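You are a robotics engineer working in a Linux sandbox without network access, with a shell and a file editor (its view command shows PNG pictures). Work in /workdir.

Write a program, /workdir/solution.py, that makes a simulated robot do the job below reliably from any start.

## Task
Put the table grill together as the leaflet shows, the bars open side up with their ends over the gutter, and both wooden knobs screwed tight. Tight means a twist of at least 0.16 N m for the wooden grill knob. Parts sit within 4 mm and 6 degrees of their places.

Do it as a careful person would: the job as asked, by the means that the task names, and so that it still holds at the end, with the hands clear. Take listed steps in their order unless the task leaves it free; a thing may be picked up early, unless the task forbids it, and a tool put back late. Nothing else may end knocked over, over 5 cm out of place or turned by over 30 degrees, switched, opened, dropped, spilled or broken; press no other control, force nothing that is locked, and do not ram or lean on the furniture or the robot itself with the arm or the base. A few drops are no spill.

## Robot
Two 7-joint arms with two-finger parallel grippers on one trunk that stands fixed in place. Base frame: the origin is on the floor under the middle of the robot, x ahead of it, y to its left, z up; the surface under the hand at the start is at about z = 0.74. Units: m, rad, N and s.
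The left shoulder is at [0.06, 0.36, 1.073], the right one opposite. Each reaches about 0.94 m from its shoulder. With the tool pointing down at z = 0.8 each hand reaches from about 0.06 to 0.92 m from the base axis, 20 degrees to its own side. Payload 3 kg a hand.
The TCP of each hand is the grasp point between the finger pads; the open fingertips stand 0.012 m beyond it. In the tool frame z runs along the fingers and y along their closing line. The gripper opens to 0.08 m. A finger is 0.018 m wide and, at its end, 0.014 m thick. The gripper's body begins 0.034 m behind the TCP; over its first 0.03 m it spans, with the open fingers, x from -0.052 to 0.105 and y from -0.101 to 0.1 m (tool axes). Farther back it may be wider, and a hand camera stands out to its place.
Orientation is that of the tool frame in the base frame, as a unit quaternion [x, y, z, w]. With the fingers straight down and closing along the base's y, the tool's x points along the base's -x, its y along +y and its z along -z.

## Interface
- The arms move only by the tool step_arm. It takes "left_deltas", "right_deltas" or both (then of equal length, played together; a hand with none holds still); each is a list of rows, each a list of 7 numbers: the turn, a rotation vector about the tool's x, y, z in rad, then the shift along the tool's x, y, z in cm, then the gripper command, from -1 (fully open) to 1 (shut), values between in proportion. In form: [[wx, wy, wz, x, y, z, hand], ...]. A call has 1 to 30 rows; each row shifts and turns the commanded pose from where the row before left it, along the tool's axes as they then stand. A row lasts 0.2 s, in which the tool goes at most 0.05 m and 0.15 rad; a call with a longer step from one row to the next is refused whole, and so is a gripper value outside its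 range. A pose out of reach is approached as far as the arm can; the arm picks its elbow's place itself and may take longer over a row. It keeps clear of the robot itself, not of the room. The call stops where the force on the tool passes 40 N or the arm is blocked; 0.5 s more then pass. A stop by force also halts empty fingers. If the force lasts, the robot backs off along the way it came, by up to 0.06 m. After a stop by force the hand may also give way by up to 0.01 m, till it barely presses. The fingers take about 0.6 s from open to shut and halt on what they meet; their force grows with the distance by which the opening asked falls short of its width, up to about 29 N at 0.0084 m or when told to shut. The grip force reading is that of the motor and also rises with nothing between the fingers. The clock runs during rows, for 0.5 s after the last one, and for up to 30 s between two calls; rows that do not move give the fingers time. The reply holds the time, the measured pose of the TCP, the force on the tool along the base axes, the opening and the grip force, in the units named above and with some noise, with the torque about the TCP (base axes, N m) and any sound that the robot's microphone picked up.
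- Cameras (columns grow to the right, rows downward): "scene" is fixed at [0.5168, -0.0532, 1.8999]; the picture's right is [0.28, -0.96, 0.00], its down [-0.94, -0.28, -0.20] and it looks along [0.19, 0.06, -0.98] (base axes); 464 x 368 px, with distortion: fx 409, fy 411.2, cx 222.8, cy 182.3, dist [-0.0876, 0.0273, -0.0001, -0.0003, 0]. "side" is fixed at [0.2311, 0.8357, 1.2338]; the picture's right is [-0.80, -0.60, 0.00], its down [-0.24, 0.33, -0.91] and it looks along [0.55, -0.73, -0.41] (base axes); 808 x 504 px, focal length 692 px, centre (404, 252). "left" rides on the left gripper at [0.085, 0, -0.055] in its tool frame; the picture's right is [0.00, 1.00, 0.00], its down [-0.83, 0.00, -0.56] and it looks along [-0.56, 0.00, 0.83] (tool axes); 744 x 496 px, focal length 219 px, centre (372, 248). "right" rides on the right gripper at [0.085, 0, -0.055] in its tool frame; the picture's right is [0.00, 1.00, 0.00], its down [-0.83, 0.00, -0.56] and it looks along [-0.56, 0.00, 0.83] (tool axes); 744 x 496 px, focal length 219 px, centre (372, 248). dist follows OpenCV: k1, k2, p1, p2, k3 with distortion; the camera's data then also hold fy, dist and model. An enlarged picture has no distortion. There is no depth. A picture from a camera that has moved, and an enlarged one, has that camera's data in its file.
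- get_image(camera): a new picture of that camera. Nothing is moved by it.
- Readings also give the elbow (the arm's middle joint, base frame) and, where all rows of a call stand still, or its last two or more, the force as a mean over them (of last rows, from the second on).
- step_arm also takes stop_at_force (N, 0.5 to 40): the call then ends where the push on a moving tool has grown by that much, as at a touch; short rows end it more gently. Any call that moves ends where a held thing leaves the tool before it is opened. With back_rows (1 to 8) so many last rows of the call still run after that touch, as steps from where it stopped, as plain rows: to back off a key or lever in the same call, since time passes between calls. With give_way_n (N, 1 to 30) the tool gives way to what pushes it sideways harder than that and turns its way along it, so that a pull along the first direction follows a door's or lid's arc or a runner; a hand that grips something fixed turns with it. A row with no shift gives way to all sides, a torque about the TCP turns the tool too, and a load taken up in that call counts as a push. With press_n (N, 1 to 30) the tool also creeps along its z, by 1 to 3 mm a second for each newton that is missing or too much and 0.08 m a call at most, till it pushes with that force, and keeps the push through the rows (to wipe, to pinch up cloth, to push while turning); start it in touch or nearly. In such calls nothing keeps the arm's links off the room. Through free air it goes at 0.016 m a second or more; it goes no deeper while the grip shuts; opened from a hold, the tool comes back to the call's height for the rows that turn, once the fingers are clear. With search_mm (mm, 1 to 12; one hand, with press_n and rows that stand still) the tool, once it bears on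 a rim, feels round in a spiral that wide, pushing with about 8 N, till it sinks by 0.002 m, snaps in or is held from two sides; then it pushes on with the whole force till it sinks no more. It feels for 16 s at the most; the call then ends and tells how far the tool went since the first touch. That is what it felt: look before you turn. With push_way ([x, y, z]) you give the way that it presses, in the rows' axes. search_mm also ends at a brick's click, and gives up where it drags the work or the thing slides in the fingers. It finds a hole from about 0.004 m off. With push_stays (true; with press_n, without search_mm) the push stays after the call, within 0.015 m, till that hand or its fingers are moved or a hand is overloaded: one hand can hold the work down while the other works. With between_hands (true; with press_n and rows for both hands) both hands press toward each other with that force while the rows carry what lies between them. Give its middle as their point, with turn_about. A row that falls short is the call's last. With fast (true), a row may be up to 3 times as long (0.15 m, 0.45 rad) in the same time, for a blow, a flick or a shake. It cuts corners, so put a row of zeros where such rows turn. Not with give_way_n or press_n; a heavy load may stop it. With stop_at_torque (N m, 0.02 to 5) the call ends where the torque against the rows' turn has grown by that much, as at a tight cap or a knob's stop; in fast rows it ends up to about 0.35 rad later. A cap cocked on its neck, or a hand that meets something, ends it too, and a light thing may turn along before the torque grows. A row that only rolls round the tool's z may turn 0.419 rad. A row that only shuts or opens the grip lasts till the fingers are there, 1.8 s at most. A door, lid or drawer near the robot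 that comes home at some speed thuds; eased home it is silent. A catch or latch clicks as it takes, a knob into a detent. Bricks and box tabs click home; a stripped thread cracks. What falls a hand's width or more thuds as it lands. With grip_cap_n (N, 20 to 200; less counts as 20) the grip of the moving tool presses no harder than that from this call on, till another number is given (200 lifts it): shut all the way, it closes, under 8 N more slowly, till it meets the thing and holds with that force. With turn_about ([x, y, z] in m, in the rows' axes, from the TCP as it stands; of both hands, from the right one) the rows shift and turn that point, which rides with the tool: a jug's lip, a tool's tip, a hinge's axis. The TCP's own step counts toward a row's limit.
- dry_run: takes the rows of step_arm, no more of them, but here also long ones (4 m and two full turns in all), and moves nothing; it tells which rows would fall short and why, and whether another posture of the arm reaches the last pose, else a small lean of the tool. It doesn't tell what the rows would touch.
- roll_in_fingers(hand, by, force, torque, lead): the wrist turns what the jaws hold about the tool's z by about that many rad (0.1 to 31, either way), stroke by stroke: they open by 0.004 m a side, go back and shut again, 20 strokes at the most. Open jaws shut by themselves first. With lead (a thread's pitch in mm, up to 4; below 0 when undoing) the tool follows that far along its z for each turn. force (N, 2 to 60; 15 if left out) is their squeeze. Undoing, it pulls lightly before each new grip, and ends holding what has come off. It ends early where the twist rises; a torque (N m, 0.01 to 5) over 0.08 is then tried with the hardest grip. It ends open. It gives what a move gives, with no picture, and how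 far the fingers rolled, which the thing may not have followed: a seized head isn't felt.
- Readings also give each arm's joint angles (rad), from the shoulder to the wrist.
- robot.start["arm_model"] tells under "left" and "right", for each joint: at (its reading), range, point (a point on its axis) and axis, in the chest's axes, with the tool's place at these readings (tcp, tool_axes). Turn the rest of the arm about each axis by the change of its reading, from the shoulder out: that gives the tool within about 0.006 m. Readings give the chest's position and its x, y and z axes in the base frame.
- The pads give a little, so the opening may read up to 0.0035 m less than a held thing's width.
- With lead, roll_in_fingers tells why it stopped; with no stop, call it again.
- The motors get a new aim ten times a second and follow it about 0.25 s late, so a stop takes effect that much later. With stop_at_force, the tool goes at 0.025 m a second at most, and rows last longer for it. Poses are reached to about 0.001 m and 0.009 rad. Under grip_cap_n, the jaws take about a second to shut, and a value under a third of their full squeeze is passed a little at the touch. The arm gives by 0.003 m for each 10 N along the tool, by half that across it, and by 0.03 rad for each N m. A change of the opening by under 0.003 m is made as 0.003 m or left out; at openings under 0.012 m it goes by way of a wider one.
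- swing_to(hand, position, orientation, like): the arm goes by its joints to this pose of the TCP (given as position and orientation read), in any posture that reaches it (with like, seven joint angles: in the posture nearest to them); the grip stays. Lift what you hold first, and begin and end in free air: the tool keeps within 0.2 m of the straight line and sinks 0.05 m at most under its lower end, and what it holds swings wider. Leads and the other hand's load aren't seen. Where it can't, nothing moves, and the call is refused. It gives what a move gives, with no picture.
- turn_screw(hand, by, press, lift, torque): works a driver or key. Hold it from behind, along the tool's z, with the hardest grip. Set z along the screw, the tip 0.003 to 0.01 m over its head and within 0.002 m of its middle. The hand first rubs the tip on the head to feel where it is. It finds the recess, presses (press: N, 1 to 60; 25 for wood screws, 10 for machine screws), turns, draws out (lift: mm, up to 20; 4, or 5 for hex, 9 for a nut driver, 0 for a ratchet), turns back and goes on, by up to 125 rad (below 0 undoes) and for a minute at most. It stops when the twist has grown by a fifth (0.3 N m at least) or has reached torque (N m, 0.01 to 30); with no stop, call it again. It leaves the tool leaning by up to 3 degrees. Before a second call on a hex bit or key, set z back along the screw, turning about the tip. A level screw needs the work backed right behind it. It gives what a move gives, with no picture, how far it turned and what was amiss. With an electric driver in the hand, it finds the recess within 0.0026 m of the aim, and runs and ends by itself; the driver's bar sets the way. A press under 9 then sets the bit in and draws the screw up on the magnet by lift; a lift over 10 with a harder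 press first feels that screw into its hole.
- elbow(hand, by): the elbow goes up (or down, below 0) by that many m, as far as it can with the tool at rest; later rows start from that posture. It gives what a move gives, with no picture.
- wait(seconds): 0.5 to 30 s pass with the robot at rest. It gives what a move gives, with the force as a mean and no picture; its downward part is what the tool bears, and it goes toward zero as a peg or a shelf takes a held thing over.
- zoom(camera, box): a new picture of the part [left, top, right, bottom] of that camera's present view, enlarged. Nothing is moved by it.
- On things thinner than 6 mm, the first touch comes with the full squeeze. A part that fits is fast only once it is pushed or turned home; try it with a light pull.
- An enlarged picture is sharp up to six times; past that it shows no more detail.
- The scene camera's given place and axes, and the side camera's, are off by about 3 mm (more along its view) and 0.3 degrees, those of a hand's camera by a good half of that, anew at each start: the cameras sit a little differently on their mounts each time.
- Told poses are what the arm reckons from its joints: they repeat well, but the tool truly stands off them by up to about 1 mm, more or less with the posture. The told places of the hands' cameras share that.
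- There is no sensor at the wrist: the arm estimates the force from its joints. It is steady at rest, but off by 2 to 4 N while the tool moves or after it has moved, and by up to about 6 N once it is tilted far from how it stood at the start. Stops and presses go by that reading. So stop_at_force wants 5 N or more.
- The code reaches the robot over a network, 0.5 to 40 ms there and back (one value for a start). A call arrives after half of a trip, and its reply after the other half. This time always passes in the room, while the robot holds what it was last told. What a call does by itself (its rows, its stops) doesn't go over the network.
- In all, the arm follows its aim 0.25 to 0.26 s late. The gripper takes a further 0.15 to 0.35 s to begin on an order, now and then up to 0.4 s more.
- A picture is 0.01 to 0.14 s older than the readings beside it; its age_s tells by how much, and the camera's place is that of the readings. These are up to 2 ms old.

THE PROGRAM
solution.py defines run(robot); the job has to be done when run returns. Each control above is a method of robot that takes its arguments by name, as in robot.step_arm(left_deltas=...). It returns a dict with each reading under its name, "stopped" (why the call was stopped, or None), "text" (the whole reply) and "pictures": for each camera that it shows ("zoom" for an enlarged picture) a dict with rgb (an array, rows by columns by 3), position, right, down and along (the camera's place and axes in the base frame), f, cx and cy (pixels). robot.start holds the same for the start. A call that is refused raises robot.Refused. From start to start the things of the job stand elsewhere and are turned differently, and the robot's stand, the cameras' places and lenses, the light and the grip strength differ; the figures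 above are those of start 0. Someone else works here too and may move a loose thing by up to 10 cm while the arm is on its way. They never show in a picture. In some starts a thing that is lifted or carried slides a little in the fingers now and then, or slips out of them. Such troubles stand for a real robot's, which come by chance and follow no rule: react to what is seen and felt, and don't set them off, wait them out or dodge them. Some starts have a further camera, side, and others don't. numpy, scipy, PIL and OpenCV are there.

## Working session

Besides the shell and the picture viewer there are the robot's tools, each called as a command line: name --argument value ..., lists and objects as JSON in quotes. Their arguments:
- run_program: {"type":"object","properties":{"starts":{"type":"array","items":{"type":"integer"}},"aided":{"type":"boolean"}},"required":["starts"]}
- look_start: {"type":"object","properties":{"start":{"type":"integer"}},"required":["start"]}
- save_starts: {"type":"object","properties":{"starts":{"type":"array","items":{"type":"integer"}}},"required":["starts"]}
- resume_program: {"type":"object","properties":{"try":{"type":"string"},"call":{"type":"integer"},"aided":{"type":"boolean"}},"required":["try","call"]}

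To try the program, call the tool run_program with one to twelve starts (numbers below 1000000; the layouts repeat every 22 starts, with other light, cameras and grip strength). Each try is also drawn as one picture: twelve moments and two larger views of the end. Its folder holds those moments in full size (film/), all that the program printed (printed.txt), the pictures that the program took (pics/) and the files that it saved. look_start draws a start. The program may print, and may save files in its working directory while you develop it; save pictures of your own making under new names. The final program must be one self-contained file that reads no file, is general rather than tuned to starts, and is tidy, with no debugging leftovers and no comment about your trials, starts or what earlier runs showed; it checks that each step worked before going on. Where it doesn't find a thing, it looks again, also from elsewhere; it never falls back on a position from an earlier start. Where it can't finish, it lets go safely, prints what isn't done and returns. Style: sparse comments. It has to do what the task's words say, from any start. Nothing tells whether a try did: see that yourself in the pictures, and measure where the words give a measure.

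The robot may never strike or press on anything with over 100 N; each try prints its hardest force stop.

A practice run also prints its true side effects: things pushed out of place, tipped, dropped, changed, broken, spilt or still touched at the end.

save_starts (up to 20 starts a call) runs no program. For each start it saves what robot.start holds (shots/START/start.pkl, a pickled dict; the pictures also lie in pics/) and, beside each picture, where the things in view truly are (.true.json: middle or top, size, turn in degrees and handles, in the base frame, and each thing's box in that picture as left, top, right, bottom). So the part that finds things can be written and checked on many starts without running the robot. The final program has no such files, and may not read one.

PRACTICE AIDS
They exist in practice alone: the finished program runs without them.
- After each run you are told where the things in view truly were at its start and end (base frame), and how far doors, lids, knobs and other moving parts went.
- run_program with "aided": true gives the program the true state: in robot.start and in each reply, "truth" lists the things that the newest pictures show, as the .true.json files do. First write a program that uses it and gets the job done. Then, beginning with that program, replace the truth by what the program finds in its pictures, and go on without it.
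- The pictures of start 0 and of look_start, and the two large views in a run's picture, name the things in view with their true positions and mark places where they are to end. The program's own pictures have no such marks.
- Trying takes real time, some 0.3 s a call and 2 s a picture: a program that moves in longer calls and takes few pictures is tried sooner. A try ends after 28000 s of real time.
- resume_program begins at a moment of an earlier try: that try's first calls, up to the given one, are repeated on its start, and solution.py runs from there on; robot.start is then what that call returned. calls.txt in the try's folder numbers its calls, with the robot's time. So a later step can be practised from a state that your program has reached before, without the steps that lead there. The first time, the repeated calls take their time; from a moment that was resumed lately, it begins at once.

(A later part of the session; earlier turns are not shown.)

```bash
cd /workdir && cat src/00_head.py src/05_dev.py src/10_shapes.py
```

```text
"""Assembles the table grill. Lengths are in mm, angles in degrees, poses are 4 x 4 matrices."""
import collections
import copy
import functools
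import itertools

import cv2
import numpy as np
from numpy.lib.stride_tricks import sliding_window_view
from scipy.spatial import ConvexHull
from scipy.spatial.transform import Rotation

cv2.setNumThreads(1)
RANDOM = np.random.default_rng(0)
norm = np.linalg.norm
inv = np.linalg.inv
UP = np.array([0., 0., 1.])
TABLE = 740
SWING_HEIGHT = TABLE + 270
TIGHT, PITCH = .16, 1.25


# ---------------------------------------------------------------- poses

def pose(place=(0, 0, 0), axes=np.eye(3)):
    T = np.eye(4)
    T[:3, :3], T[:3, 3] = axes, place
    return T


def shift(x=0, y=0, z=0):
    return pose((x, y, z))


def raised(T, height):
    return shift(z=height) @ T


def turn(axis, degrees):
    i, j = {'x': (1, 2), 'y': (2, 0), 'z': (0, 1)}[axis]
    c, s = np.cos(np.radians(degrees)), np.sin(np.radians(degrees))
    T = np.eye(4)
    T[i, i], T[i, j], T[j, i], T[j, j] = c, -s, s, c
    return T


def apply(T, points):
    return points @ T[:3, :3].T + T[:3, 3]


def nudged(T, step):
    """T shifted and turned (in rad) about its own origin, along the base axes."""
    return pose(T[:3, 3] + step[:3], Rotation.from_rotvec(step[3:]).as_matrix() @ T[:3, :3])


def step_between(A, B):
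    return np.r_[B[:3, 3] - A[:3, 3], Rotation.from_matrix(B[:3, :3] @ A[:3, :3].T).as_rotvec()]


def gap(A, B):
    step = step_between(A, B)
    return norm(step[:3]), np.degrees(norm(step[3:]))


def heading(direction):
    return np.degrees(np.arctan2(direction[1], direction[0]))


def wrap(degrees):
    return (degrees + 180) % 360 - 180


def unit(v):
    return v / np.maximum(norm(v, axis=-1, keepdims=True), 1e-9)


def spread(shifts, turns, axes=np.eye(3)):
    """Square root of a pose covariance, from deviations along and about the given axes."""
    root = np.zeros((6, 6))
    root[:3, :3], root[3:, 3:] = axes * shifts, axes * np.radians(turns)
    return root


def grid(low, high, step, z):
    return box(np.arange(low[0], high[0] + 1, step), np.arange(low[1], high[1] + 1, step), [z])


import time, pickle
np.set_printoptions(precision=1, suppress=True, linewidth=200)
class Dev:
    torques = []; truth = None; count = 0; guesses = []; t0 = time.process_time(); w0 = time.time(); quiet = False; now = 0; calls = 0
    def log(self, *a):
        if not self.quiet:
            print('[%d %.0fs]' % (self.calls, self.now), *map(self.fmt, a), file=open('log.txt', 'a'))
    def fmt(self, x):
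        if isinstance(x, (float, np.floating)) or isinstance(x, np.ndarray) and x.ndim == 0: return '%.2f' % x
        if isinstance(x, (list, tuple)): return '(' + ' '.join(map(self.fmt, x)) + ')'
        return str(x)
    def called(self, rig, control, arguments, reply):
        self.calls += 1
        self.now = reply.get('time_s', self.now)
        if reply.get('truth'):
            self.truth = reply['truth']
        extra = [l for l in reply['text'].split('\n') if l.strip() and not l.startswith(('left', 'right', 'chest', 'time', 'truth', 'stops so far'))]
        if control not in ('zoom', 'dry_run') and (extra or reply.get('stopped')):
            self.log('   !', control, (reply.get('stopped') or '').split(';')[0], '|', ' / '.join(e for e in extra if not e.startswith('stopped'))[:400])
    def guess(self, g):
        self.guesses.append(g)
    def true_things(self):
        KN = {'body': BODY, 'brick': BRICK, 'bearer': BEARER, 'gutter': GUTTER, 'bar': BAR, 'knob': KNOB}
        out = []
        for t in self.truth or []:
            k = KN.get(t['name'].split()[-1])
            if not k: continue
            c = np.array(t['centre']) * 1000; y = t['yaw']
            if k is BODY: T = shift(c[0], c[1], 740) @ turn('z', y) @ shift(y=17.5)
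            elif k is KNOB: T = shift(*c) @ (turn('z', y + 180) @ turn('y', 90 - t['tilt']) if t['tilt'] > 45 else turn('y', -90))
            else: T = shift(*c) @ turn('z', y + (90 if k in (BAR, BRICK) else 0))
            out.append(Thing(k, T))
        return out
    def err(self, t):
        c = [u for u in self.true_things() if u.kind is t.kind]
        if not c: return ''
        u = min(c, key=lambda u: norm(u.place - t.place)); d = t.T[:3, 0] @ u.T[:3, 0]
        return 'err%s %.0f' % (t.place - u.place, np.degrees(np.arccos(np.clip(d if t.kind in (BODY, KNOB) else abs(d), -1, 1))))
    def off(self, t):
        c = [norm(u.place - t.place) for u in self.true_things() if u.kind is t.kind]
        return bool(c) and min(c) > 4
    def say(self, t):
        return '%s %s yaw %.1f pitch %.1f roll %.1f m %.2f %s' % (t.kind.name, t.place, heading(t.T[:3, 0]), np.degrees(np.arcsin(t.T[2, 0])), np.degrees(np.arctan2(t.T[2, 1], t.T[2, 2])), t.match, self.err(t))
    def draw(self, view, things, others=()):
        im = (255 * (view.rgb[..., ::-1] / 255.) ** .65).astype(np.uint8).copy()
        for k, t in enumerate(things):
            idx = view.visible(t, list(others) + list(things), most=1200)
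            for a, b in view.project(apply(t.T, t.solid.points[idx])):
                cv2.circle(im, (int(a * 16), int(b * 16)), 12, [(0, 255, 0), (255, 255, 0), (0, 255, 255), (255, 0, 255)][k % 4], -1, cv2.LINE_AA, 4)
        return im
    def show(self, tag, views, things, others=()):
        if self.quiet: return
        t = time.process_time()
        ims = [self.draw(v, things, others) for v in views]
        ims = [cv2.resize(i, None, fx=496 / i.shape[0], fy=496 / i.shape[0]) for i in ims]
        name = '%03d_%s' % (self.calls, tag)
        cv2.imwrite('d' + name + '.jpg', np.hstack(ims), [1, 85])
        pickle.dump(dict(views=[dict(png=cv2.imencode('.png', v.rgb)[1], T=v.T, focal=v.focal, centre=v.centre, doubt=v.doubt, cam=v.camera.name, white=v.camera.white,
                                     hands=[(('arm',) if s is FOREARM else s.key, T) for s, T in v.hands]) for v in views],
                         things=[(t.kind.name, t.T) for t in things], others=[(t.kind.name, t.T) for t in others if t not in things], truth=self.truth), open('d' + name + '.pkl', 'wb'))
DEV = Dev()


# ---------------------------------------------------------------- shapes

def box(x, y, z):
    return np.array(list(itertools.product(x, y, z)), float)


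def prism(axis, span, outline):
    return np.array([np.insert(np.array(p, float), axis, s) for s in span for p in outline])


def lathe(profile, x=0, y=0, sides=16):
    angles = np.arange(sides) * 2 * np.pi / sides
    return np.array([[x + r * np.cos(a), y + r * np.sin(a), z] for r, z in profile for a in angles])


class Solid:
    """A union of convex pieces, with points sampled along its edges."""

    def __init__(self, pieces, step=4, crease=0.9):
        self.corners = np.vstack(pieces)
        self.radius = norm(self.corners, axis=1).max()
        self.low, self.high = self.corners.min(0), self.corners.max(0)
        self.hull = ConvexHull(self.corners).equations
        planes, edges, facets = [], [], []
        for piece in pieces:
            hull = ConvexHull(piece)
            faces = hull.equations
            planes.append(faces[np.unique(faces.round(4), axis=0, return_index=True)[1]])
            facets += zip(piece[hull.simplices], faces[:, :3])
            for face, k in itertools.product(range(len(faces)), range(3)):
                other = hull.neighbors[face, k]
                if other > face and faces[face, :3] @ faces[other, :3] < 0.9999:
                    a, b = piece[np.delete(hull.simplices[face], k)]
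                    count = int(np.ceil(norm(b - a) / step))
                    edges += [[a + (b - a) * (i + .5) / count, unit(b - a), faces[face, :3], faces[other, :3]]
                              for i in range(count)]
        self.planes = np.vstack(planes).astype(np.float32)
        self.first = np.cumsum([0] + [len(p) for p in planes[:-1]])
        points, tangents, left, right = np.array(edges).transpose(1, 0, 2)
        smooth = (left * right).sum(1) > crease
        # An edge that is buried, or lies flat in the union's surface, is no edge.
        covered = sum(self.distance(points + .25 * (np.cos(a) * left + np.sin(a) * np.cross(tangents, left))) < 0
                      for a in (np.arange(24) + .5) * np.pi / 12)
        keep = ((covered != 12) | smooth) & (covered < 24)
        self.points, self.tangents, self.left, self.right, self.smooth = (
            a[keep] for a in (points, tangents, left, right, smooth))
        self.glances = {}
        triangles, normals = (np.array(a) for a in zip(*facets))
        area = norm(np.cross(triangles[:, 1] - triangles[:, 0], triangles[:, 2] - triangles[:, 0]), axis=1)
        chosen = RANDOM.choice(len(area), 1000, p=area / area.sum())
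        spots = np.einsum('ij,ijk->ik', RANDOM.dirichlet((1.5, 1.5, 1.5), len(chosen)), triangles[chosen])
        outside = self.distance(spots + .2 * normals[chosen]) > 0
        self.spots, self.normals = spots[outside], normals[chosen][outside]

    def distance(self, points):
        heights = points.astype(np.float32) @ self.planes[:, :3].T + self.planes[:, 3]
        return np.maximum.reduceat(heights, self.first, axis=1).min(1)

    def nearest(self, points, most):
        points = points[((points > self.low - most) & (points < self.high + most)).all(1)]
        return min(most, self.distance(points).min()) if len(points) else most

    def hides(self, eye, points, margin=-0.15):
        start = self.planes[:, :3] @ eye.astype(np.float32) + self.planes[:, 3] - np.float32(margin)
        rate = (points - eye).astype(np.float32) @ self.planes[:, :3].T
        cross = -start / np.where(rate == 0, np.float32(1e-9), rate)
        enter = np.maximum.reduceat(np.where(rate < 0, cross, 0), self.first, axis=1)
        leave = np.minimum.reduceat(np.where(rate >= 0, cross, 1), self.first, axis=1)
        return (np.maximum(enter, 0) < np.minimum(leave, 1)).any(1)

    def outline(self, eye, stride=1):
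        sight = eye - self.points
        left, right = (sight * self.left).sum(1) > 0, (sight * self.right).sum(1) > 0
        index = np.flatnonzero(np.where(self.smooth, left != right, left | right))[::stride]
        return index[~self.hides(eye, self.points[index])]

    def top(self, T, count):
        """Points on the faces that look upward in the pose T."""
        return self.spots[self.normals @ T[2, :3] > .6][:count]

    def glance(self, eye, count):
        """A few edge points seen from roughly that side, as many across the long axis as along it."""
        key = tuple(np.round(unit(eye) * 7).astype(int))
        if key not in self.glances:
            self.glances[key] = self.outline(unit(np.array(key, float)) * 700, 1 + len(self.points) // 900)
        index = self.glances[key]
        lengthwise = abs(self.tangents[index, 0]) > .95
        groups = [g for g in (index[lengthwise], index[~lengthwise]) if len(g)]
        return np.concatenate([g[np.linspace(0, len(g) - 1, count // len(groups)).astype(int)] for g in groups])


STUD_U, STUD_TOP, EAR_TOP = 173, 78, 62


def body_pieces():
    """Origin on the table under the middle of the box, x along it, the gutter's brackets toward -y."""
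    pieces = [box((-143, 143), (-88, 88), (16, 20))]
    for side in (-1, 1):
        half = [box((140, 143), (-88, 88), (20, 82)),
                box((143, 192), (-20, 20), (59, EAR_TOP)),
                lathe([(4, EAR_TOP), (4, STUD_TOP - 1), (3, STUD_TOP)], STUD_U),
                box((100, 137), (-123, -88), (42, 46)),
                box((134, 137), (-121, -88), (46, 59)),
                prism(0, (100, 137), [(-119, 46), (-123, 46), (-123, 59), (-122, 59), (-119, 52)])]
        for edge, floor in ((-1, 56), (1, 62)):
            half.append(lathe([(11, 0), (11, 16)], 128, 73 * edge))
            half.append(box((129, 140), (72 * edge - 6.5, 72 * edge + 6.5), (floor - 5.5, floor)))
            for cheek in (-1, 1):
                profile = [(2.5, floor), (6.5, floor), (6.5, 82), (5, 82), (2.5, 75)]
                half.append(prism(0, (129, 140), [(72 * edge + cheek * v, z) for v, z in profile]))
        for pocket, cheek in itertools.product((31.5, 94.5), (-1, 1)):
            profile = [(24, 20), (29, 20), (29, 27), (26, 27)]
            half.append(prism(1, (-45, 45), [(pocket + cheek * u, z) for u, z in profile]))
        pieces += [piece * (side, 1, 1) for piece in half]
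        pieces.append(box((-140, 140), (85 * side, 88 * side), (20, 70)))
        profile = [(56.8, 20), (61.3, 20), (61.3, 27), (58.7, 27)]
        pieces.append(prism(0, (-125, 125), [(side * v, z) for v, z in profile]))
    return pieces


def bearer_pieces():
    notches = (np.arange(6) - 2.5) * 42
    starts = [[(-139, -15), (-139, 15)]] + [[(x, -15), (x, 5), (x + 12.8, 15)] for x in notches]
    ends = [[(x, -15), (x, 5), (x - 12.8, 15)] for x in notches] + [[(139, -15), (139, 15)]]
    return [prism(1, (-2, 2), a + b) for a, b in zip(starts, ends)]


def gutter_pieces():
    outer, inner = ([(-y, z) for y, z in half[::-1]] + half
                    for half in ([(12.5, -11), (14.5, -9), (14.5, 11)], [(12.1, -10), (13.5, -8.6), (13.5, 11)]))
    return ([prism(0, (-132, 132), outer[k:k + 2] + inner[k:k + 2]) for k in range(5)]
            + [prism(0, (129 * side, 132 * side), inner) for side in (-1, 1)])


def bar_pieces():
    flank = [(0, -8.65), (12, .95), (10.5, 1.6), (0, -6.15)]
    wall = [(12, .95), (10.5, 1.6), (10.5, 8.65), (12, 8.65)]
    return [prism(0, (-98, 98), [(side * y, z) for y, z in part]) for side in (-1, 1) for part in (flank, wall)]


def knob_pieces():
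    """The axis is x, from the bored neck to the head."""
    profiles = ([(12, -26), (12, -8)], [(12, -8), (16, -.5), (16, 21.5), (11, 26)], [(4.5, -26.3), (4.5, -26)])
    return [lathe(profile, sides=24)[:, [2, 0, 1]] for profile in profiles]


@functools.lru_cache(None)
def hand_solid(opening, camera=True):
    pieces = [prism(1, (-101, 101), [(-20, -34), (20, -34), (31, -55), (31, -105), (-31, -105), (-31, -55)]),
              box((-52, -30), (-17, 17), (-90, -38)),
              lathe([(46, -105), (46, -260)], sides=8)]
    if camera:
        pieces.append(prism(1, (-16, 16), [(72, -52), (95, -43), (114, -68), (96, -90), (72, -90)]))
        pieces.append(box((30, 80), (-10, 10), (-100, -70)))
    for side in (-1, 1):
        face = opening / 2
        pieces.append(box((-9, 9), (face * side, (face + 14) * side), (-7, 12)))
        flare = [(3, -7), (15, -7), (27, -25), (27, -34), (10, -34)]
        pieces.append(prism(0, (-10, 10), [((face + y) * side, z) for y, z in flare]))
    solid = Solid(pieces, step=7); solid.key = (opening, camera); return solid  # DEV
    return Solid(pieces, step=7)


@functools.lru_cache(None)
def jaw_space(opening):
    return Solid([box((-9, 9), (-opening / 2, opening / 2), (-7, 12))], step=7)


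FOREARM = Solid([lathe([(60, -60), (60, 430)], sides=8)], step=40)


class FingerPads:
    """The edges of the open finger pads that the hand's own camera sees."""
    radius = 55

    def __init__(self):
        x, root, tip = 8.74, -6.23, 8.82
        lines = [((x, 41, tip), (x, 53, tip)), ((x, 49.43, -5), (x, 49.43, 8)), ((x, 54.24, -3), (x, 54.24, 8)),
                 ((x, 41, root), (x, 48, root)), ((-x, 41, root), (-x, 48, root)), ((8, 48.47, root), (-8, 48.47, root))]
        lines += [((s * 8, 40, root), (s * 4, 40, root)) for s in (-1, 1)]
        lines += [((s * x, 40, -6), (s * x, 40, -1)) for s in (-1, 1)]
        lines = np.array(lines)
        lines = np.r_[lines, lines * (1, -1, 1)]
        self.points = np.vstack([np.linspace(a, b, 8) for a, b in lines])
        self.tangents = np.repeat(unit(lines[:, 1] - lines[:, 0]), 8, axis=0)
        self.solid = self

    def outline(self, eye, stride=1):
        return np.arange(len(self.points))


class Kind:
    """twins: turns that leave it the same; rests: ways it can lie, the usual first; tint: see likeness();
    merit: how well a picture has to match for the thing to be taken as there."""

    def __init__(self, name, solid, count, twins, rests, tint, merit):
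        self.name, self.solid, self.count, self.twins, self.tint, self.merit = name, solid, count, twins, tint, merit
        self.rests = [shift(z=-apply(R, solid.corners)[:, 2].min()) @ R for R in rests]


LEVEL = np.eye(4)
END_FOR_END = [LEVEL, turn('z', 180)]
TABLE_TINT, STEEL_TINT = (0, 0, .035), (.09, -.01, .05)
BODY = Kind('body', Solid(body_pieces(), 6), 1, [LEVEL], [LEVEL], (.065, .045, .05), .3)
BRICK = Kind('brick', Solid([box((-55, 55), (-22.5, 22.5), (-12.5, 12.5))], 3), 4,
             END_FOR_END + [turn('x', 180), turn('y', 180)], [LEVEL, turn('x', 90)], (.56, -.28, .09), .5)
BEARER = Kind('bearer', Solid(bearer_pieces(), 3), 2, END_FOR_END, [LEVEL, turn('x', 90)], (.11, -.03, .06), .5)
GUTTER = Kind('gutter', Solid(gutter_pieces(), 3), 1, END_FOR_END,
              [LEVEL, turn('x', 90), turn('x', 180)], STEEL_TINT, .42)
BAR = Kind('bar', Solid(bar_pieces(), 3), 6, END_FOR_END, [LEVEL, turn('x', 38.7), turn('x', 180)], STEEL_TINT, .48)
KNOB = Kind('knob', Solid(knob_pieces(), 2.5, crease=.6), 2, [turn('x', a) for a in range(0, 360, 15)],
            [LEVEL, turn('y', -90), turn('y', 90)], (.41, -.3, .075), .46)
PARTS = [BRICK, BEARER, GUTTER, BAR, KNOB]
OUTLINE = BODY.solid.points[::20]
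```

```bash
cd /workdir && cat src/20_vision.py src/30_robot.py
```

```text
# ---------------------------------------------------------------- pictures and model fitting

def thin_edges(image):
    """Strength (0 to 1) and direction (in eighths of a half turn) of an image's edges."""
    gx, gy = (cv2.Sobel(image, cv2.CV_32F, *order, scale=1 / 8) for order in ((1, 0), (0, 1)))
    xx, yy, xy = (np.einsum('ijk,ijk->ij', a, b) for a, b in ((gx, gx), (gy, gy), (gx, gy)))
    # What is left of the gradient after blurring is shade, not an edge.
    sx, sy = cv2.GaussianBlur(gx, (0, 0), 3), cv2.GaussianBlur(gy, (0, 0), 3)
    size = np.sqrt(xx + yy)
    sharp = size - .8 * np.sqrt(np.einsum('ijk,ijk->ij', sx, sx) + np.einsum('ijk,ijk->ij', sy, sy))
    angle = np.arctan2(cv2.GaussianBlur(2 * xy, (0, 0), 1), cv2.GaussianBlur(xx - yy, (0, 0), 1)) / 2
    rows, columns = np.indices(size.shape, np.float32)
    du, dv = np.cos(angle), np.sin(angle)
    ridge = ((size >= cv2.remap(size, columns + du, rows + dv, cv2.INTER_LINEAR))
             & (size > cv2.remap(size, columns - du, rows - dv, cv2.INTER_LINEAR)))
    return ridge * edge_strength(sharp, grain(size)), (angle * np.float32(8 / np.pi) + 4) % 8


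def grain(gradient):
    sample = gradient[::3, ::3]
    return float(np.percentile(sample[sample > 0], 25)) if sample.any() else 1.


def edge_strength(gradient, noise):
    above = np.maximum(gradient - 1.2 * noise, 0)
    return above / (above + noise + 1.5)


def chroma(rgb):
    logs = np.log(rgb.astype(np.float32) + 4)
    return logs[..., ::2] - logs[..., 1:2]


def likeness(colours, tint):
    """A tint is the chroma relative to the table's, and how far that may be off."""
    return np.exp(-((colours - np.float32(tint[:2])) ** 2).sum(-1) / np.float32(2 * tint[2] ** 2))


def edge_maps(edges, blur, shrink=1):
    """For eight directions, how much nearer to an edge each pixel is than its surroundings are."""
    strength, direction = edges
    maps = []
    for k in range(8):
        lines = strength * np.clip(1.6 - abs((direction - k + 4) % 8 - 4), 0, 1)
        lines = cv2.resize(lines, None, fx=1 / shrink, fy=1 / shrink, interpolation=cv2.INTER_AREA)
        near = np.minimum(cv2.GaussianBlur(lines, (0, 0), blur / shrink) * (2.5 * blur), 1)
        width = int(10 * blur / shrink) | 1
        maps.append((120 * (near - .7 * cv2.blur(near, (width, width)))).astype(np.int8))
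    return np.array(maps)


def direction_bins(tangents):
    return np.round(np.arctan2(tangents[..., 1], tangents[..., 0]) * 8 / np.pi).astype(int) % 8


class Thing:
    def __init__(self, kind, T):
        self.kind, self.solid, self.T = kind, kind.solid, T
        self.match, self.merit, self.origin = 0, 0, T

    @property
    def place(self):
        return self.T[:3, 3]


class View:
    """An undistorted picture. Its camera T may be corrected by a fit, as far as doubt allows."""

    def __init__(self, rgb, T, focal, centre, doubt, camera, hands):
        self.rgb, self.T, self.focal, self.centre = rgb, T, focal, centre
        self.doubt, self.camera, self.hands = doubt, camera, hands
        image = cv2.GaussianBlur(np.sqrt(rgb.astype(np.float32) + 4) * 16, (0, 0), .8)
        self.image = cv2.transform(image, 1.8 * np.eye(3) - .8 / 3)
        self.size = np.array(rgb.shape[1::-1])
        self.noise = grain(norm(self.image[2:, 1:-1] - self.image[:-2, 1:-1], axis=2) / 2 ** .5)
        self.maps, self.correction = {}, np.zeros(6)

    @property
    def eye(self):
        return self.T[:3, 3]

    def anchor(self):
        """Keeps the camera near where a fit has put it."""
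        self.doubt, self.correction = self.doubt * .3, np.zeros(6)

    def project(self, points):
        local = (points - self.eye) @ self.T[:3, :3]
        return self.centre + self.focal * local[..., :2] / np.maximum(local[..., 2:], 1e-3)

    def depth(self, points):
        return (points - self.eye) @ self.T[:3, 2]

    def shows(self, points, others=()):
        pixels = self.project(points)
        seen = ((pixels > 5) & (pixels < self.size - 6)).all(1)
        blockers = [(solid, T, 1.5) for solid, T in self.hands] + [(o.solid, o.T, -.15) for o in others]
        for solid, T, margin in blockers:
            back = inv(T)
            eye, local = apply(back, self.eye), apply(back, points)
            sight = unit(local - eye)
            near = np.flatnonzero(seen & (norm(np.cross(sight, eye), axis=1) < solid.radius))
            if len(near):
                seen[near] = ~solid.hides(eye, local[near], margin)
        return seen

    def visible(self, thing, others, most=500):
        solid = thing.solid
        index = solid.outline(apply(inv(thing.T), self.eye), 1 + len(solid.points) // (3 * most))
        return index[self.shows(apply(thing.T, solid.points[index]), [o for o in others if o is not thing])]

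    def colours(self, points):
        pixels = np.clip(self.project(points).round().astype(int), 1, self.size - 2)
        return np.mean([self.rgb[pixels[:, 1] + i, pixels[:, 0] + j] for i, j in np.ndindex(2, 2)], axis=0)

    def edge_maps(self, level):
        if not self.maps:
            self.maps['edges'] = thin_edges(self.image)
        if level not in self.maps:
            self.maps[level] = edge_maps(self.maps['edges'], 1.2 * 2 ** level, 2 ** level)
        return self.maps[level]

    def edges_near(self, points, tangents, reach):
        """Offsets and strengths of the edges that run beside the model's points, and the pixel normals."""
        pixels = self.project(points)
        along = self.project(points + .1 * tangents) - pixels
        length = norm(along, axis=1) * 10
        along = unit(along)
        normal = along[:, ::-1] * (-1, 1)
        offsets = np.arange(-reach - 2, reach + 3)
        profile = 0
        for slide in np.linspace(-1, 1, 5):
            grid = (pixels + along * np.minimum(3, 1.5 * length[:, None]) * slide)[:, None]
            grid = (grid + offsets[:, None] * normal[:, None]).astype(np.float32)
            profile = profile + cv2.remap(self.image, grid, None, cv2.INTER_LINEAR, borderMode=cv2.BORDER_REPLICATE)
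        change = (profile[:, 2:] - profile[:, :-2]) / 10
        slope = norm(change, axis=2)
        shade = norm(cv2.GaussianBlur(change, (13, 1), 3), axis=2)[:, 1:-1]
        before, here, after = slope[:, :-2], slope[:, 1:-1], slope[:, 2:]
        fine = np.clip(.5 * (before - after) / np.minimum(before - 2 * here + after, -1e-6), -.5, .5)
        strength = edge_strength(here - .8 * shade, .6 * self.noise) * ((here > before) & (here >= after))
        return offsets[2:-2] + fine, strength, normal

    def plan_view(self, low, size, step, height, image=None):
        """The picture as it falls on the level plane at that height; rows run along y."""
        axes = self.T[:3, :3].T
        corner = np.r_[low, height] - self.eye
        camera = np.array([[self.focal, 0, self.centre[0]], [0, self.focal, self.centre[1]], [0, 0, 1]])
        warp = camera @ np.c_[axes[:, :2] * step, axes @ corner]
        return cv2.warpPerspective(self.image if image is None else image, warp, tuple(map(int, size)),
                                   flags=cv2.INTER_LINEAR | cv2.WARP_INVERSE_MAP)


def balance(tangents):
    """Weights under which the few edges across a part count nearly as much as its long ones."""
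    lengthwise = abs(tangents[:, 0]) > .95
    share = lengthwise.mean()
    weights = np.where(lengthwise, 1 / (share + .1), 1 / (1.1 - share))
    return weights / weights.sum()


def grope(thing, views, doubt, others=(), tries=1500):
    """Annealed random search for the pose near the thing's present one that lies best on the edges."""
    solid, start, sights, counts = thing.solid, thing.T, [], []
    for view in views:
        index = view.visible(thing, others)
        if len(index) > 8:
            counts.append(len(index))
            weights = np.cumsum(balance(solid.tangents[index]))
            index = index[np.searchsorted(weights, (np.arange(110) + .5) / 110)]
            sights.append((view, solid.points[index] @ start[:3, :3].T, solid.tangents[index] @ start[:3, :3].T))
    if not sights:
        return
    reach = norm(doubt[:3], axis=0).max() + .3 * solid.radius * norm(doubt[3:], axis=0).max()
    samples, width = RANDOM.normal(size=(tries, 6)) * 1.3, .45
    while True:
        steps = samples @ doubt.T
        turns = Rotation.from_rotvec(steps[:, 3:]).as_matrix().transpose(0, 2, 1)
        score = -(samples ** 2).sum(1) * .35
        for (view, arms, tangents), count in zip(sights, counts):
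            points = arms @ turns + (start[:3, 3] + steps[:, :3])[:, None]
            pixels = view.project(points)
            bins = direction_bins(view.project(points + .1 * tangents @ turns) - pixels)
            blur = .6 * width * reach * view.focal / view.depth(start[:3, 3])
            level = int(np.clip(np.round(np.log2(max(blur, 1) / 1.2)), 0, 3))
            maps = view.edge_maps(level)
            cells = np.clip((pixels + .5) / 2 ** level, 0, np.array(maps.shape[:0:-1]) - 1).astype(int)
            score += maps[bins, cells[..., 1], cells[..., 0]].mean(1) * count / sum(counts)
        best = samples[np.argsort(-score)[:40]]
        if width * reach < .4:
            break
        samples = np.r_[best, np.repeat(best, 12, 0) + RANDOM.normal(size=(480, 6)) * width]
        width *= .65
    thing.T = nudged(start, doubt @ best[0])


def fit(doubts, views, others=(), blurs=(2, 1.5, 1.1, .9, .8, .7)):
    """Pulls the things (keys of doubts) and the cameras onto the edges; sets each thing's match."""
    blocks = list(doubts) + list(views)
    roots = list(doubts.values()) + [view.doubt for view in views]
    state = np.concatenate([np.zeros(6 * len(doubts))] + [view.correction for view in views])
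    everything = list({*others, *doubts})
    for count, blur in enumerate(blurs):
        if count in (0, 3):
            seen = [(i, j, blocks[j].visible(thing, everything))
                    for i, thing in enumerate(doubts) for j in range(len(doubts), len(blocks))]
        normal, pull, hits = np.eye(len(state)), -state, [[] for _ in doubts]
        for i, j, index in seen:
            thing, view = blocks[i], blocks[j]
            if len(index) < 6:
                continue
            points, tangents = apply(thing.T, thing.solid.points[index]), thing.solid.tangents[index]
            depth = view.depth(points)
            width = (blur * np.hypot(1, .35 * view.focal / depth))[:, None]
            offsets, strength, across = view.edges_near(points, tangents @ thing.T[:3, :3].T, int(3 * width.mean()) + 4)
            votes = strength * np.exp(-(offsets / width) ** 2 / 2)
            total = votes.sum(1)
            error = (votes * offsets).sum(1) / np.maximum(total, 1e-9)
            slant = (across * (view.project(points) - view.centre)).sum(1)
            slope = np.c_[across * view.focal, -slant] @ view.T[:3, :3].T / depth[:, None]
            J = np.c_[np.c_[slope, np.cross(points - thing.place, slope)] @ roots[i],
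                      -np.c_[slope, np.cross(points - view.eye, slope)] @ roots[j]]
            weight = total / (total + .3) * (blur / width[:, 0] / 1.5) ** 2
            slots = np.r_[6 * i:6 * i + 6, 6 * j:6 * j + 6]
            normal[np.ix_(slots, slots)] += J.T @ (J * weight[:, None])
            pull[slots] += J.T @ (weight * error)
            chance = strength.mean(1) * 2.5 * width[:, 0]
            hits[i].append(np.c_[np.minimum(total, 1) - .5 * np.minimum(chance, 1), abs(tangents[:, 0]) > .95])
        step = 1.25 * np.linalg.solve(normal, pull)
        state += step
        for k, block in enumerate(blocks):
            block.T = nudged(block.T, roots[k] @ step[6 * k:6 * k + 6])
    for view, correction in zip(views, state.reshape(-1, 6)[len(doubts):]):
        view.correction = correction
    for thing, found in zip(doubts, hits):
        value, lengthwise = np.vstack(found or [np.zeros((0, 2))]).T
        shares = [value[lengthwise == k].sum() / ((lengthwise == k).sum() + 2) for k in (0, 1)]
        thing.match = np.sqrt(np.prod(np.maximum(shares, 0)))


def settle(thing, views, others, doubt, reaches=(1.5,), enough=.55):
    """Fits the thing from where it is thought to be and, if that is poor, from what ever wider searches find."""
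    others, best = [other for other in others if other is not thing], None
    for reach in (0, *reaches):
        guess, copies = Thing(thing.kind, thing.T), [copy.copy(view) for view in views]
        if reach:
            grope(guess, copies, doubt * reach, others, tries=int(500 * reach))
        fit({guess: doubt}, copies, others)
        if best is None or guess.match > best[0].match + .015:
            best = guess, copies
        if reach and best[0].match > enough:
            break
    thing.T, thing.match = best[0].T, best[0].match
    for view, fitted in zip(views, best[1]):
        view.T, view.correction = fitted.T, fitted.correction


def tinted(thing, views, others=()):
    """How well the thing's upper faces have its colour."""
    points = apply(thing.T, thing.solid.top(thing.T, 120)) + (0, 0, .3)
    shares = [likeness(chroma(view.colours(points[view.shows(points, {thing, *others})])) - view.camera.white, thing.kind.tint)
              for view in views]
    return np.concatenate(shares).sum() / (sum(map(len, shares)) + 1)


def in_line(A, B, length):
    between = inv(A) @ B
    aligned = abs(between[0, 0]) > .98 if length > 50 else between[0, 0] > .9
    return aligned and between[2, 2] > .9 and abs(between[0, 3]) < length and norm(between[1:3, 3]) < 6


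class Plan:
    """A view laid out on a level plane, in which resting things are sought at every place and heading."""

    def __init__(self, view, low, high, height, step, rim=160):
        self.view, self.low, self.high, self.height, self.step = view, np.array(low), np.array(high), height, step
        self.origin = self.low - rim
        size = 2 * np.ceil((self.high + rim - self.origin) / step)
        image = view.plan_view(self.origin - step / 4, size, step / 2, height)
        self.maps = edge_maps(thin_edges(image), 1.5, 2)
        rgb = view.plan_view(self.origin - step / 4, size, step / 2, height, view.rgb)
        self.colours = chroma(cv2.resize(rgb, None, fx=.5, fy=.5, interpolation=cv2.INTER_AREA)) - view.camera.white

    def flatten(self, points):
        eye = self.view.eye
        return (eye + (points - eye) * (self.height - eye[2]) / (points[:, 2:] - eye[2]))[:, :2]

    def scan(self, kind, rest, floor, most, taken=(), tried=[], cell=260):
        """The likeliest poses of that kind lying in that way on a floor of that height."""
        solid, found = kind.solid, []
        free = np.ones(self.colours.shape[:2], np.uint8)
        for thing in taken:
            corners = box((-143, 143), (-88, 88), (20, 70)) if thing.kind is BODY else thing.solid.corners
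            corners = (self.flatten(apply(thing.T, corners)) - self.origin) / self.step
            cv2.fillConvexPoly(free, cv2.convexHull(corners.round().astype(np.int32)), 0)
< truncated lines 297-325 >
...se = (floor + 1.5 * rest[2, 3] - self.height) * (kind is not BODY)
                place = place - (place - middle) * rise / (self.view.eye[2] - self.height)
                found.append((best[row, column] / 64 / 120, shift(*place, floor) @ turn('z', best_yaw[row, column]) @ rest))
        poses = []
        for _, T in sorted(found, key=lambda pair: -pair[0]):
            if len(poses) < most and not any(in_line(T, other, solid.high[0]) for other in poses + tried):
                poses.append(T)
        return poses


def stitch(views):
    """One view from enlargements that were taken from the same place."""
    focal = min(view.focal for view in views)
    low = np.min([-v.centre * focal / v.focal for v in views], axis=0)
    high = np.max([(v.size - v.centre) * focal / v.focal for v in views], axis=0)
    size = tuple(map(int, high - low))
    total, weight = np.zeros(size[::-1] + (3,), np.float32), np.zeros(size[::-1], np.float32)
    for view in views:
        scale = focal / view.focal
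        warp = np.c_[np.eye(2) * scale, -low - view.centre * scale]
        rows, columns = (np.minimum(np.arange(n), np.arange(n)[::-1]).astype(np.float32) for n in view.size[::-1])
        share = cv2.warpAffine(np.minimum.outer(rows, columns), warp, size)
        total += cv2.warpAffine(view.rgb, warp, size, flags=cv2.INTER_CUBIC) * share[..., None]
        weight += share
    rgb = (total / np.maximum(weight, 1e-3)[..., None] + .5).astype(np.uint8)
    return View(rgb, views[0].T, focal, -low, views[0].doubt, views[0].camera, views[0].hands)


# ---------------------------------------------------------------- arms and cameras

class Trouble(Exception):
    """A step went wrong, so that the things have to be looked at anew."""


def tool_down(place, yaw=0, pitch=0):
    """At yaw 0 the hand's camera is toward the robot; pitch swings the fingertips away from it."""
    return shift(*place) @ turn('z', yaw) @ turn('y', 180 - pitch)


def rigid(place, axes):
    return pose(1000 * np.array(place), Rotation.from_matrix(axes).as_matrix())


def eased(count):
    return (1 - np.cos(np.arange(1, count + 1) * np.pi / count)) / 2


class Camera:
    def __init__(self, name, picture):
        self.name, self.lens = name, picture
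        self.size = np.array(picture['rgb'].shape[1::-1])
        self.told = self.told_pose(picture)
        self.fix, self.white = np.eye(4), np.zeros(2, np.float32)

    @staticmethod
    def told_pose(picture):
        return rigid(picture['position'], np.c_[picture['right'], picture['down'], picture['along']])

    def pixels(self, T, points):
        lens, local = self.lens, apply(inv(T), points)
        local[:, 2] = np.maximum(local[:, 2], .2 * norm(local, axis=1))
        matrix = np.array([[lens['f'], 0, lens['cx']], [0, lens.get('fy', lens['f']), lens['cy']], [0, 0, 1]])
        distortion = np.array(lens.get('dist', np.zeros(5)), float)
        return cv2.projectPoints(local, np.zeros(3), np.zeros(3), matrix, distortion)[0][:, 0]


class Arm:
    UPPER, FORE, WRIST_OFFSET, TOOL = 326.6, 392.8, 88, 207

    def __init__(self, name, start):
        model = start['arm_model'][name]
        chest = rigid(start['chest position'], np.transpose(start['chest axes']))
        self.name, self.side = name, 1 if name == 'left' else -1
        self.shoulder = apply(chest, 1000 * np.array(model['point'][1]))
        self.rolls = np.sort(self.side * np.degrees(model['range'][6]))
        self.camera = Camera(name, start['pictures'][name])
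        self.opening, self.parked, self.load, self.in_hand, self.grasp = 80, False, None, None, None
        self.read(start)
        self.mount = inv(self.T) @ self.camera.told

    def read(self, reply):
        def reading(key):
            return np.array(reply[f'{self.name}_{key}'])
        self.width, self.squeeze = 1000 * reading('grip_width'), reading('finger_force')
        self.force, self.elbow = reading('contact_force'), 1000 * reading('elbow')
        self.joints = np.degrees(reading('joint angles'))  # DEV
        self.roll = self.side * np.degrees(reading('joint angles')[6])
        self.stand(pose(1000 * reading('position'), Rotation.from_quat(reading('orientation')).as_matrix()))

    def stand(self, T):
        self.T = T
        if self.load:
            self.load.T = T @ self.in_hand

    def holds(self, grasp):
        return self.opening == 0 and max(.6, grasp.width - 4) < self.width < grasp.width + 2.5

    def take(self, thing, grasp):
        """The jaws centre and square what they shut on; for the rest it stays as it was seen."""
        slack = step_between(inv(grasp.T), inv(self.T) @ thing.T) * (1, 0, 1, 0, 1, 0)
        self.load, self.in_hand, self.grasp = thing, nudged(inv(grasp.T), slack), grasp

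    def overhead(self, T):
        """A pose over that one from which the arm can swing freely."""
        out = (T[:3, 3] - self.shoulder) * (1, 1, 0)
        place = self.shoulder + unit(out) * min(norm(out), 720)
        return pose((*place[:2], max(T[2, 3], SWING_HEIGHT)), T[:3, :3])

    def posture(self, T):
        """With the elbow up: the reach to spare, the forearm's twist and the tool's roll."""
        z = T[:3, 2]
        forearm = unit((T[:3, 3] - self.shoulder) * (1, 1, 0))
        for _ in range(4):
            out = unit(forearm - (forearm @ z) * z)
            arm = T[:3, 3] - self.TOOL * z - self.WRIST_OFFSET * out - self.shoulder
            length, level = norm(arm), unit(arm * (1, 1, 0))
            corner = np.arccos(min(1, (self.FORE ** 2 + length ** 2 - self.UPPER ** 2) / (2 * self.FORE * length)))
            dip = corner + .21 - np.arcsin(arm[2] / length)
            forearm = level * np.cos(dip) - UP * np.sin(dip)
        under = -level * np.sin(dip) - UP * np.cos(dip)
        twist = np.degrees(np.arctan2(z @ np.cross(forearm, under), z @ under))
        roll = np.degrees(np.arctan2(-out @ T[:3, 1], -out @ T[:3, 0]))
        return self.UPPER + self.FORE - length, twist, self.rolls.mean() + wrap(roll - self.rolls.mean())

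    def strain(self, T):
        """How awkward that pose is; infinite where the arm cannot take it."""
        spare, twist, roll = self.posture(T)
        room = min(roll - self.rolls[0], self.rolls[1] - roll)
        if spare < 6 or abs(twist) > 125 or room < 8:
            return np.inf
        return max(0, 25 - spare) / 10 + max(0, abs(twist) - 70) / 30 + max(0, 30 - room) / 15 + abs(roll) / 120

    def line(self, start, goal, speed=45):
        """Poses, one for each row, that turn the way round on which the wrist keeps off its stop."""
        quaternion = Rotation.from_matrix(goal[:3, :3] @ start[:3, :3].T).as_quat()
        swing = heading(goal[:3, 3] - self.shoulder) - heading(start[:3, 3] - self.shoulder)
        roll = self.posture(start)[2]
        natural = swing + self.posture(goal)[2] - (self.roll + wrap(roll - self.roll) if start is self.T else roll)
        yaw = wrap(2 * np.degrees(np.arctan2(quaternion[2], quaternion[3])))
        if abs(yaw) > 30:
            yaw = natural + wrap(yaw - natural)
        step = step_between(start, pose(goal[:3, 3], (turn('z', -yaw) @ goal)[:3, :3]))
        rows = max(norm(step[:3]) / speed, (norm(step[3:]) + np.radians(abs(yaw))) / .145)
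        path = []
        for s in eased(int(np.ceil(1.58 * rows)) or 1):
            T = nudged(start, s * step)
            path.append(pose(T[:3, 3], (turn('z', s * yaw) @ T)[:3, :3]))
        return path

    def through(self, goals, speed=45):
        return [T for start, goal in zip([self.T] + goals, goals) for T in self.line(start, goal, speed)]

    def rows(self, path):
        rows = []
        for A, B in zip([self.T] + path, path):
            step = inv(A) @ B
            turned = Rotation.from_matrix(step[:3, :3]).as_rotvec()
            rows.append(np.r_[turned, step[:3, 3] / 10, 1 - self.opening / 40].tolist())
        return rows

    def solids(self, camera):
        opening = 2 * round(self.width / 2)
        if camera is self.camera:
            return [(hand_solid(opening, False), self.T)]
        along = unit(apply(self.T, np.array([0, 0, -self.TOOL])) - self.elbow)
        across = unit(np.cross(UP, along))
        return [(hand_solid(opening), self.T), (FOREARM, pose(self.elbow, np.c_[across, np.cross(along, across), along]))]


class Rig:
    def __init__(self, robot):
        self.robot = robot
        self.arms = self.left, self.right = Arm('left', robot.start), Arm('right', robot.start)
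        self.scene = Camera('scene', robot.start['pictures']['scene'])

    def other(self, arm):
        return self.right if arm is self.left else self.left

    def call(self, control, **arguments):
        try:
            reply = getattr(self.robot, control)(**arguments)
        except self.robot.Refused as refusal:
            raise Trouble(f'{control} was refused: {refusal}')
        if 'left_position' in reply:
            for arm in self.arms:
                arm.read(reply)
        DEV.called(self, control, arguments, reply)  # DEV
        return reply

    def play(self, paths, **options):
        """Takes the hands along their paths together; tells why they were stopped, if they were."""
        count = max(map(len, paths.values()))
        paths = {arm: path + path[-1:] * (count - len(path)) for arm, path in paths.items()}
        for first in range(0, count, 30):
            rows = {f'{arm.name}_deltas': arm.rows(path[first:first + 30]) for arm, path in paths.items()}
            reply = self.call('step_arm', **rows, **options)
            if reply['stopped']:
                return reply['stopped']

    def reaches(self, arm, goals):
        path = arm.through(goals)
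        rows = arm.rows(path[::-(len(path) // 30 + 1)][::-1])
        reply = self.call('dry_run', **{f'{arm.name}_deltas': rows})
        if 'fall short' in reply['text']: DEV.log('   dry', reply['text'][-400:], arm.joints)  # DEV
        return 'fall short' not in reply['text']

    def swing(self, arm, T):
        """Goes by the joints, which puts the elbow up and unwinds the wrist; does nothing where that is refused."""
        _, twist, roll = arm.posture(T)
        like = (-arm.side * heading(T[:3, 3] - arm.shoulder), 10, 0, 110, -arm.side * twist, 60, arm.side * roll)
        try:
            reply = self.call('swing_to', hand=arm.name, position=(T[:3, 3] / 1000).tolist(), like=np.radians(like).tolist(),
                              orientation=Rotation.from_matrix(T[:3, :3]).as_quat().tolist())
        except Trouble as trouble:
            DEV.log('   swing', trouble)  # DEV
            return
        DEV.log('   swung', arm.name, gap(arm.T, T), arm.joints)  # DEV
        if reply['stopped']:
            raise Trouble(reply['stopped'])

    def move(self, ways, speed=45, within=6):
        """Takes each hand through its poses in free air, and corrects it till it is that near the last."""
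        paths = {arm: arm.through(goals, speed) + goals[-1:] for arm, goals in ways.items()}
        for _ in range(3):
            stopped = self.play(paths)
            if stopped:
                raise Trouble(stopped)
            misses = {arm: np.hypot(*np.multiply(gap(arm.T, goals[-1]), (1, 1.5))) for arm, goals in ways.items()}
            paths = {arm: arm.through(ways[arm][-1:]) + ways[arm][-1:] for arm in ways if misses[arm] > within}
            if not paths or max(misses.values()) > 30:
                break
        for arm in paths: misses[arm] > 6 and DEV.log('   missed', arm.name, step_between(ways[arm][-1], arm.T) * (1, 1, 1, 57, 57, 57), ways[arm][-1][:3].T.ravel(), arm.posture(ways[arm][-1]), arm.force, arm.joints, arm.elbow, self.call('dry_run', **{arm.name + '_deltas': arm.rows(ways[arm][-1:])})['text'][-300:])  # DEV
        if max(misses.values()) > 6:
            raise Trouble('a hand did not get to its place')

    def feel(self, arm, goal, force=6, speed=1.5):
        """A slow straight move that ends at a touch; tells how far it fell short."""
        step = step_between(arm.T, goal)
        count = int(max(norm(step[:3]) / speed, norm(step[3:]) / .02)) + 1
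        self.play({arm: [nudged(arm.T, step * (k + 1) / count) for k in range(count)]}, stop_at_force=force)
        return (goal[:3, 3] - arm.T[:3, 3]) @ unit(step[:3])

    def grip(self, openings):
        for arm, opening in openings.items():
            arm.opening = opening
        self.play({arm: [arm.T] for arm in openings})

    def zoom(self, camera, low, high):
        size = np.clip((high - low) / camera.size, 1 / 6, .999).max() * camera.size
        low = np.clip((low + high - size) / 2, 0, camera.size - size)
        picture = self.call('zoom', camera=camera.name, box=[*map(int, low), *map(int, low + size)])['pictures']['zoom']
        told = camera.told_pose(picture)
        for arm in self.arms:
            if arm.camera is camera:
                arm.stand(told @ inv(arm.mount))
        doubt = spread(.7, .08) if camera is self.scene else spread(.4, .1)
        return View(picture['rgb'], told @ camera.fix, picture['f'], np.array([picture['cx'], picture['cy']]) - .5,
                    doubt, camera, [solid for arm in self.arms for solid in arm.solids(camera)])

    def look(self, arm, points, border=10):
        """An enlarged view of those points from that hand, or from the scene camera if there is none."""
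        camera = arm.camera if arm else self.scene
        pixels = camera.pixels((arm.T @ arm.mount if arm else camera.told) @ camera.fix, points)
        pixels = np.clip(pixels, 0, camera.size)
        return self.zoom(camera, pixels.min(0) - border, pixels.max(0) + border)

    def mosaic(self, low, high, focal=1150):
        """The scene camera's view of that part of the table, put together from enlargements."""
        camera = self.scene
        pixels = camera.pixels(camera.told, grid(low, high, 20, TABLE + 20))
        pixels = pixels[((pixels > 0) & (pixels < camera.size)).all(1)]
        size = np.floor(camera.size * min(1, camera.lens['f'] / focal))
        counts = np.ceil((np.ptp(pixels, axis=0) - 6) / (size - 6)).astype(int)
        corners = pixels.min(0) + np.array(list(np.ndindex(*counts))) * (size - 6)
        return stitch([self.zoom(camera, corner, corner + size) for corner in corners
                       if ((pixels > corner + 3) & (pixels < corner + size - 3)).all(1).sum() > 8])

    def calibrate(self, arm):
        """Finds how the camera truly sits on the hand, from its view of the open fingers."""
        pads = Thing(FingerPads(), arm.T)
        view = self.look(arm, apply(arm.T, pads.solid.points), 18)
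        view.T, view.hands, pads.T = arm.mount, [], np.eye(4)
        grope(pads, [view], spread(2, 0))
        view.T, view.doubt, pads.T = inv(pads.T) @ view.T, spread(2, .17), np.eye(4)
        fit({pads: spread(0, 0)}, [view])
        if pads.match > .4:
            arm.camera.fix = inv(arm.mount) @ view.T
        DEV.log('pads', arm.name, pads.match, arm.camera.fix[:3, 3])  # DEV
```

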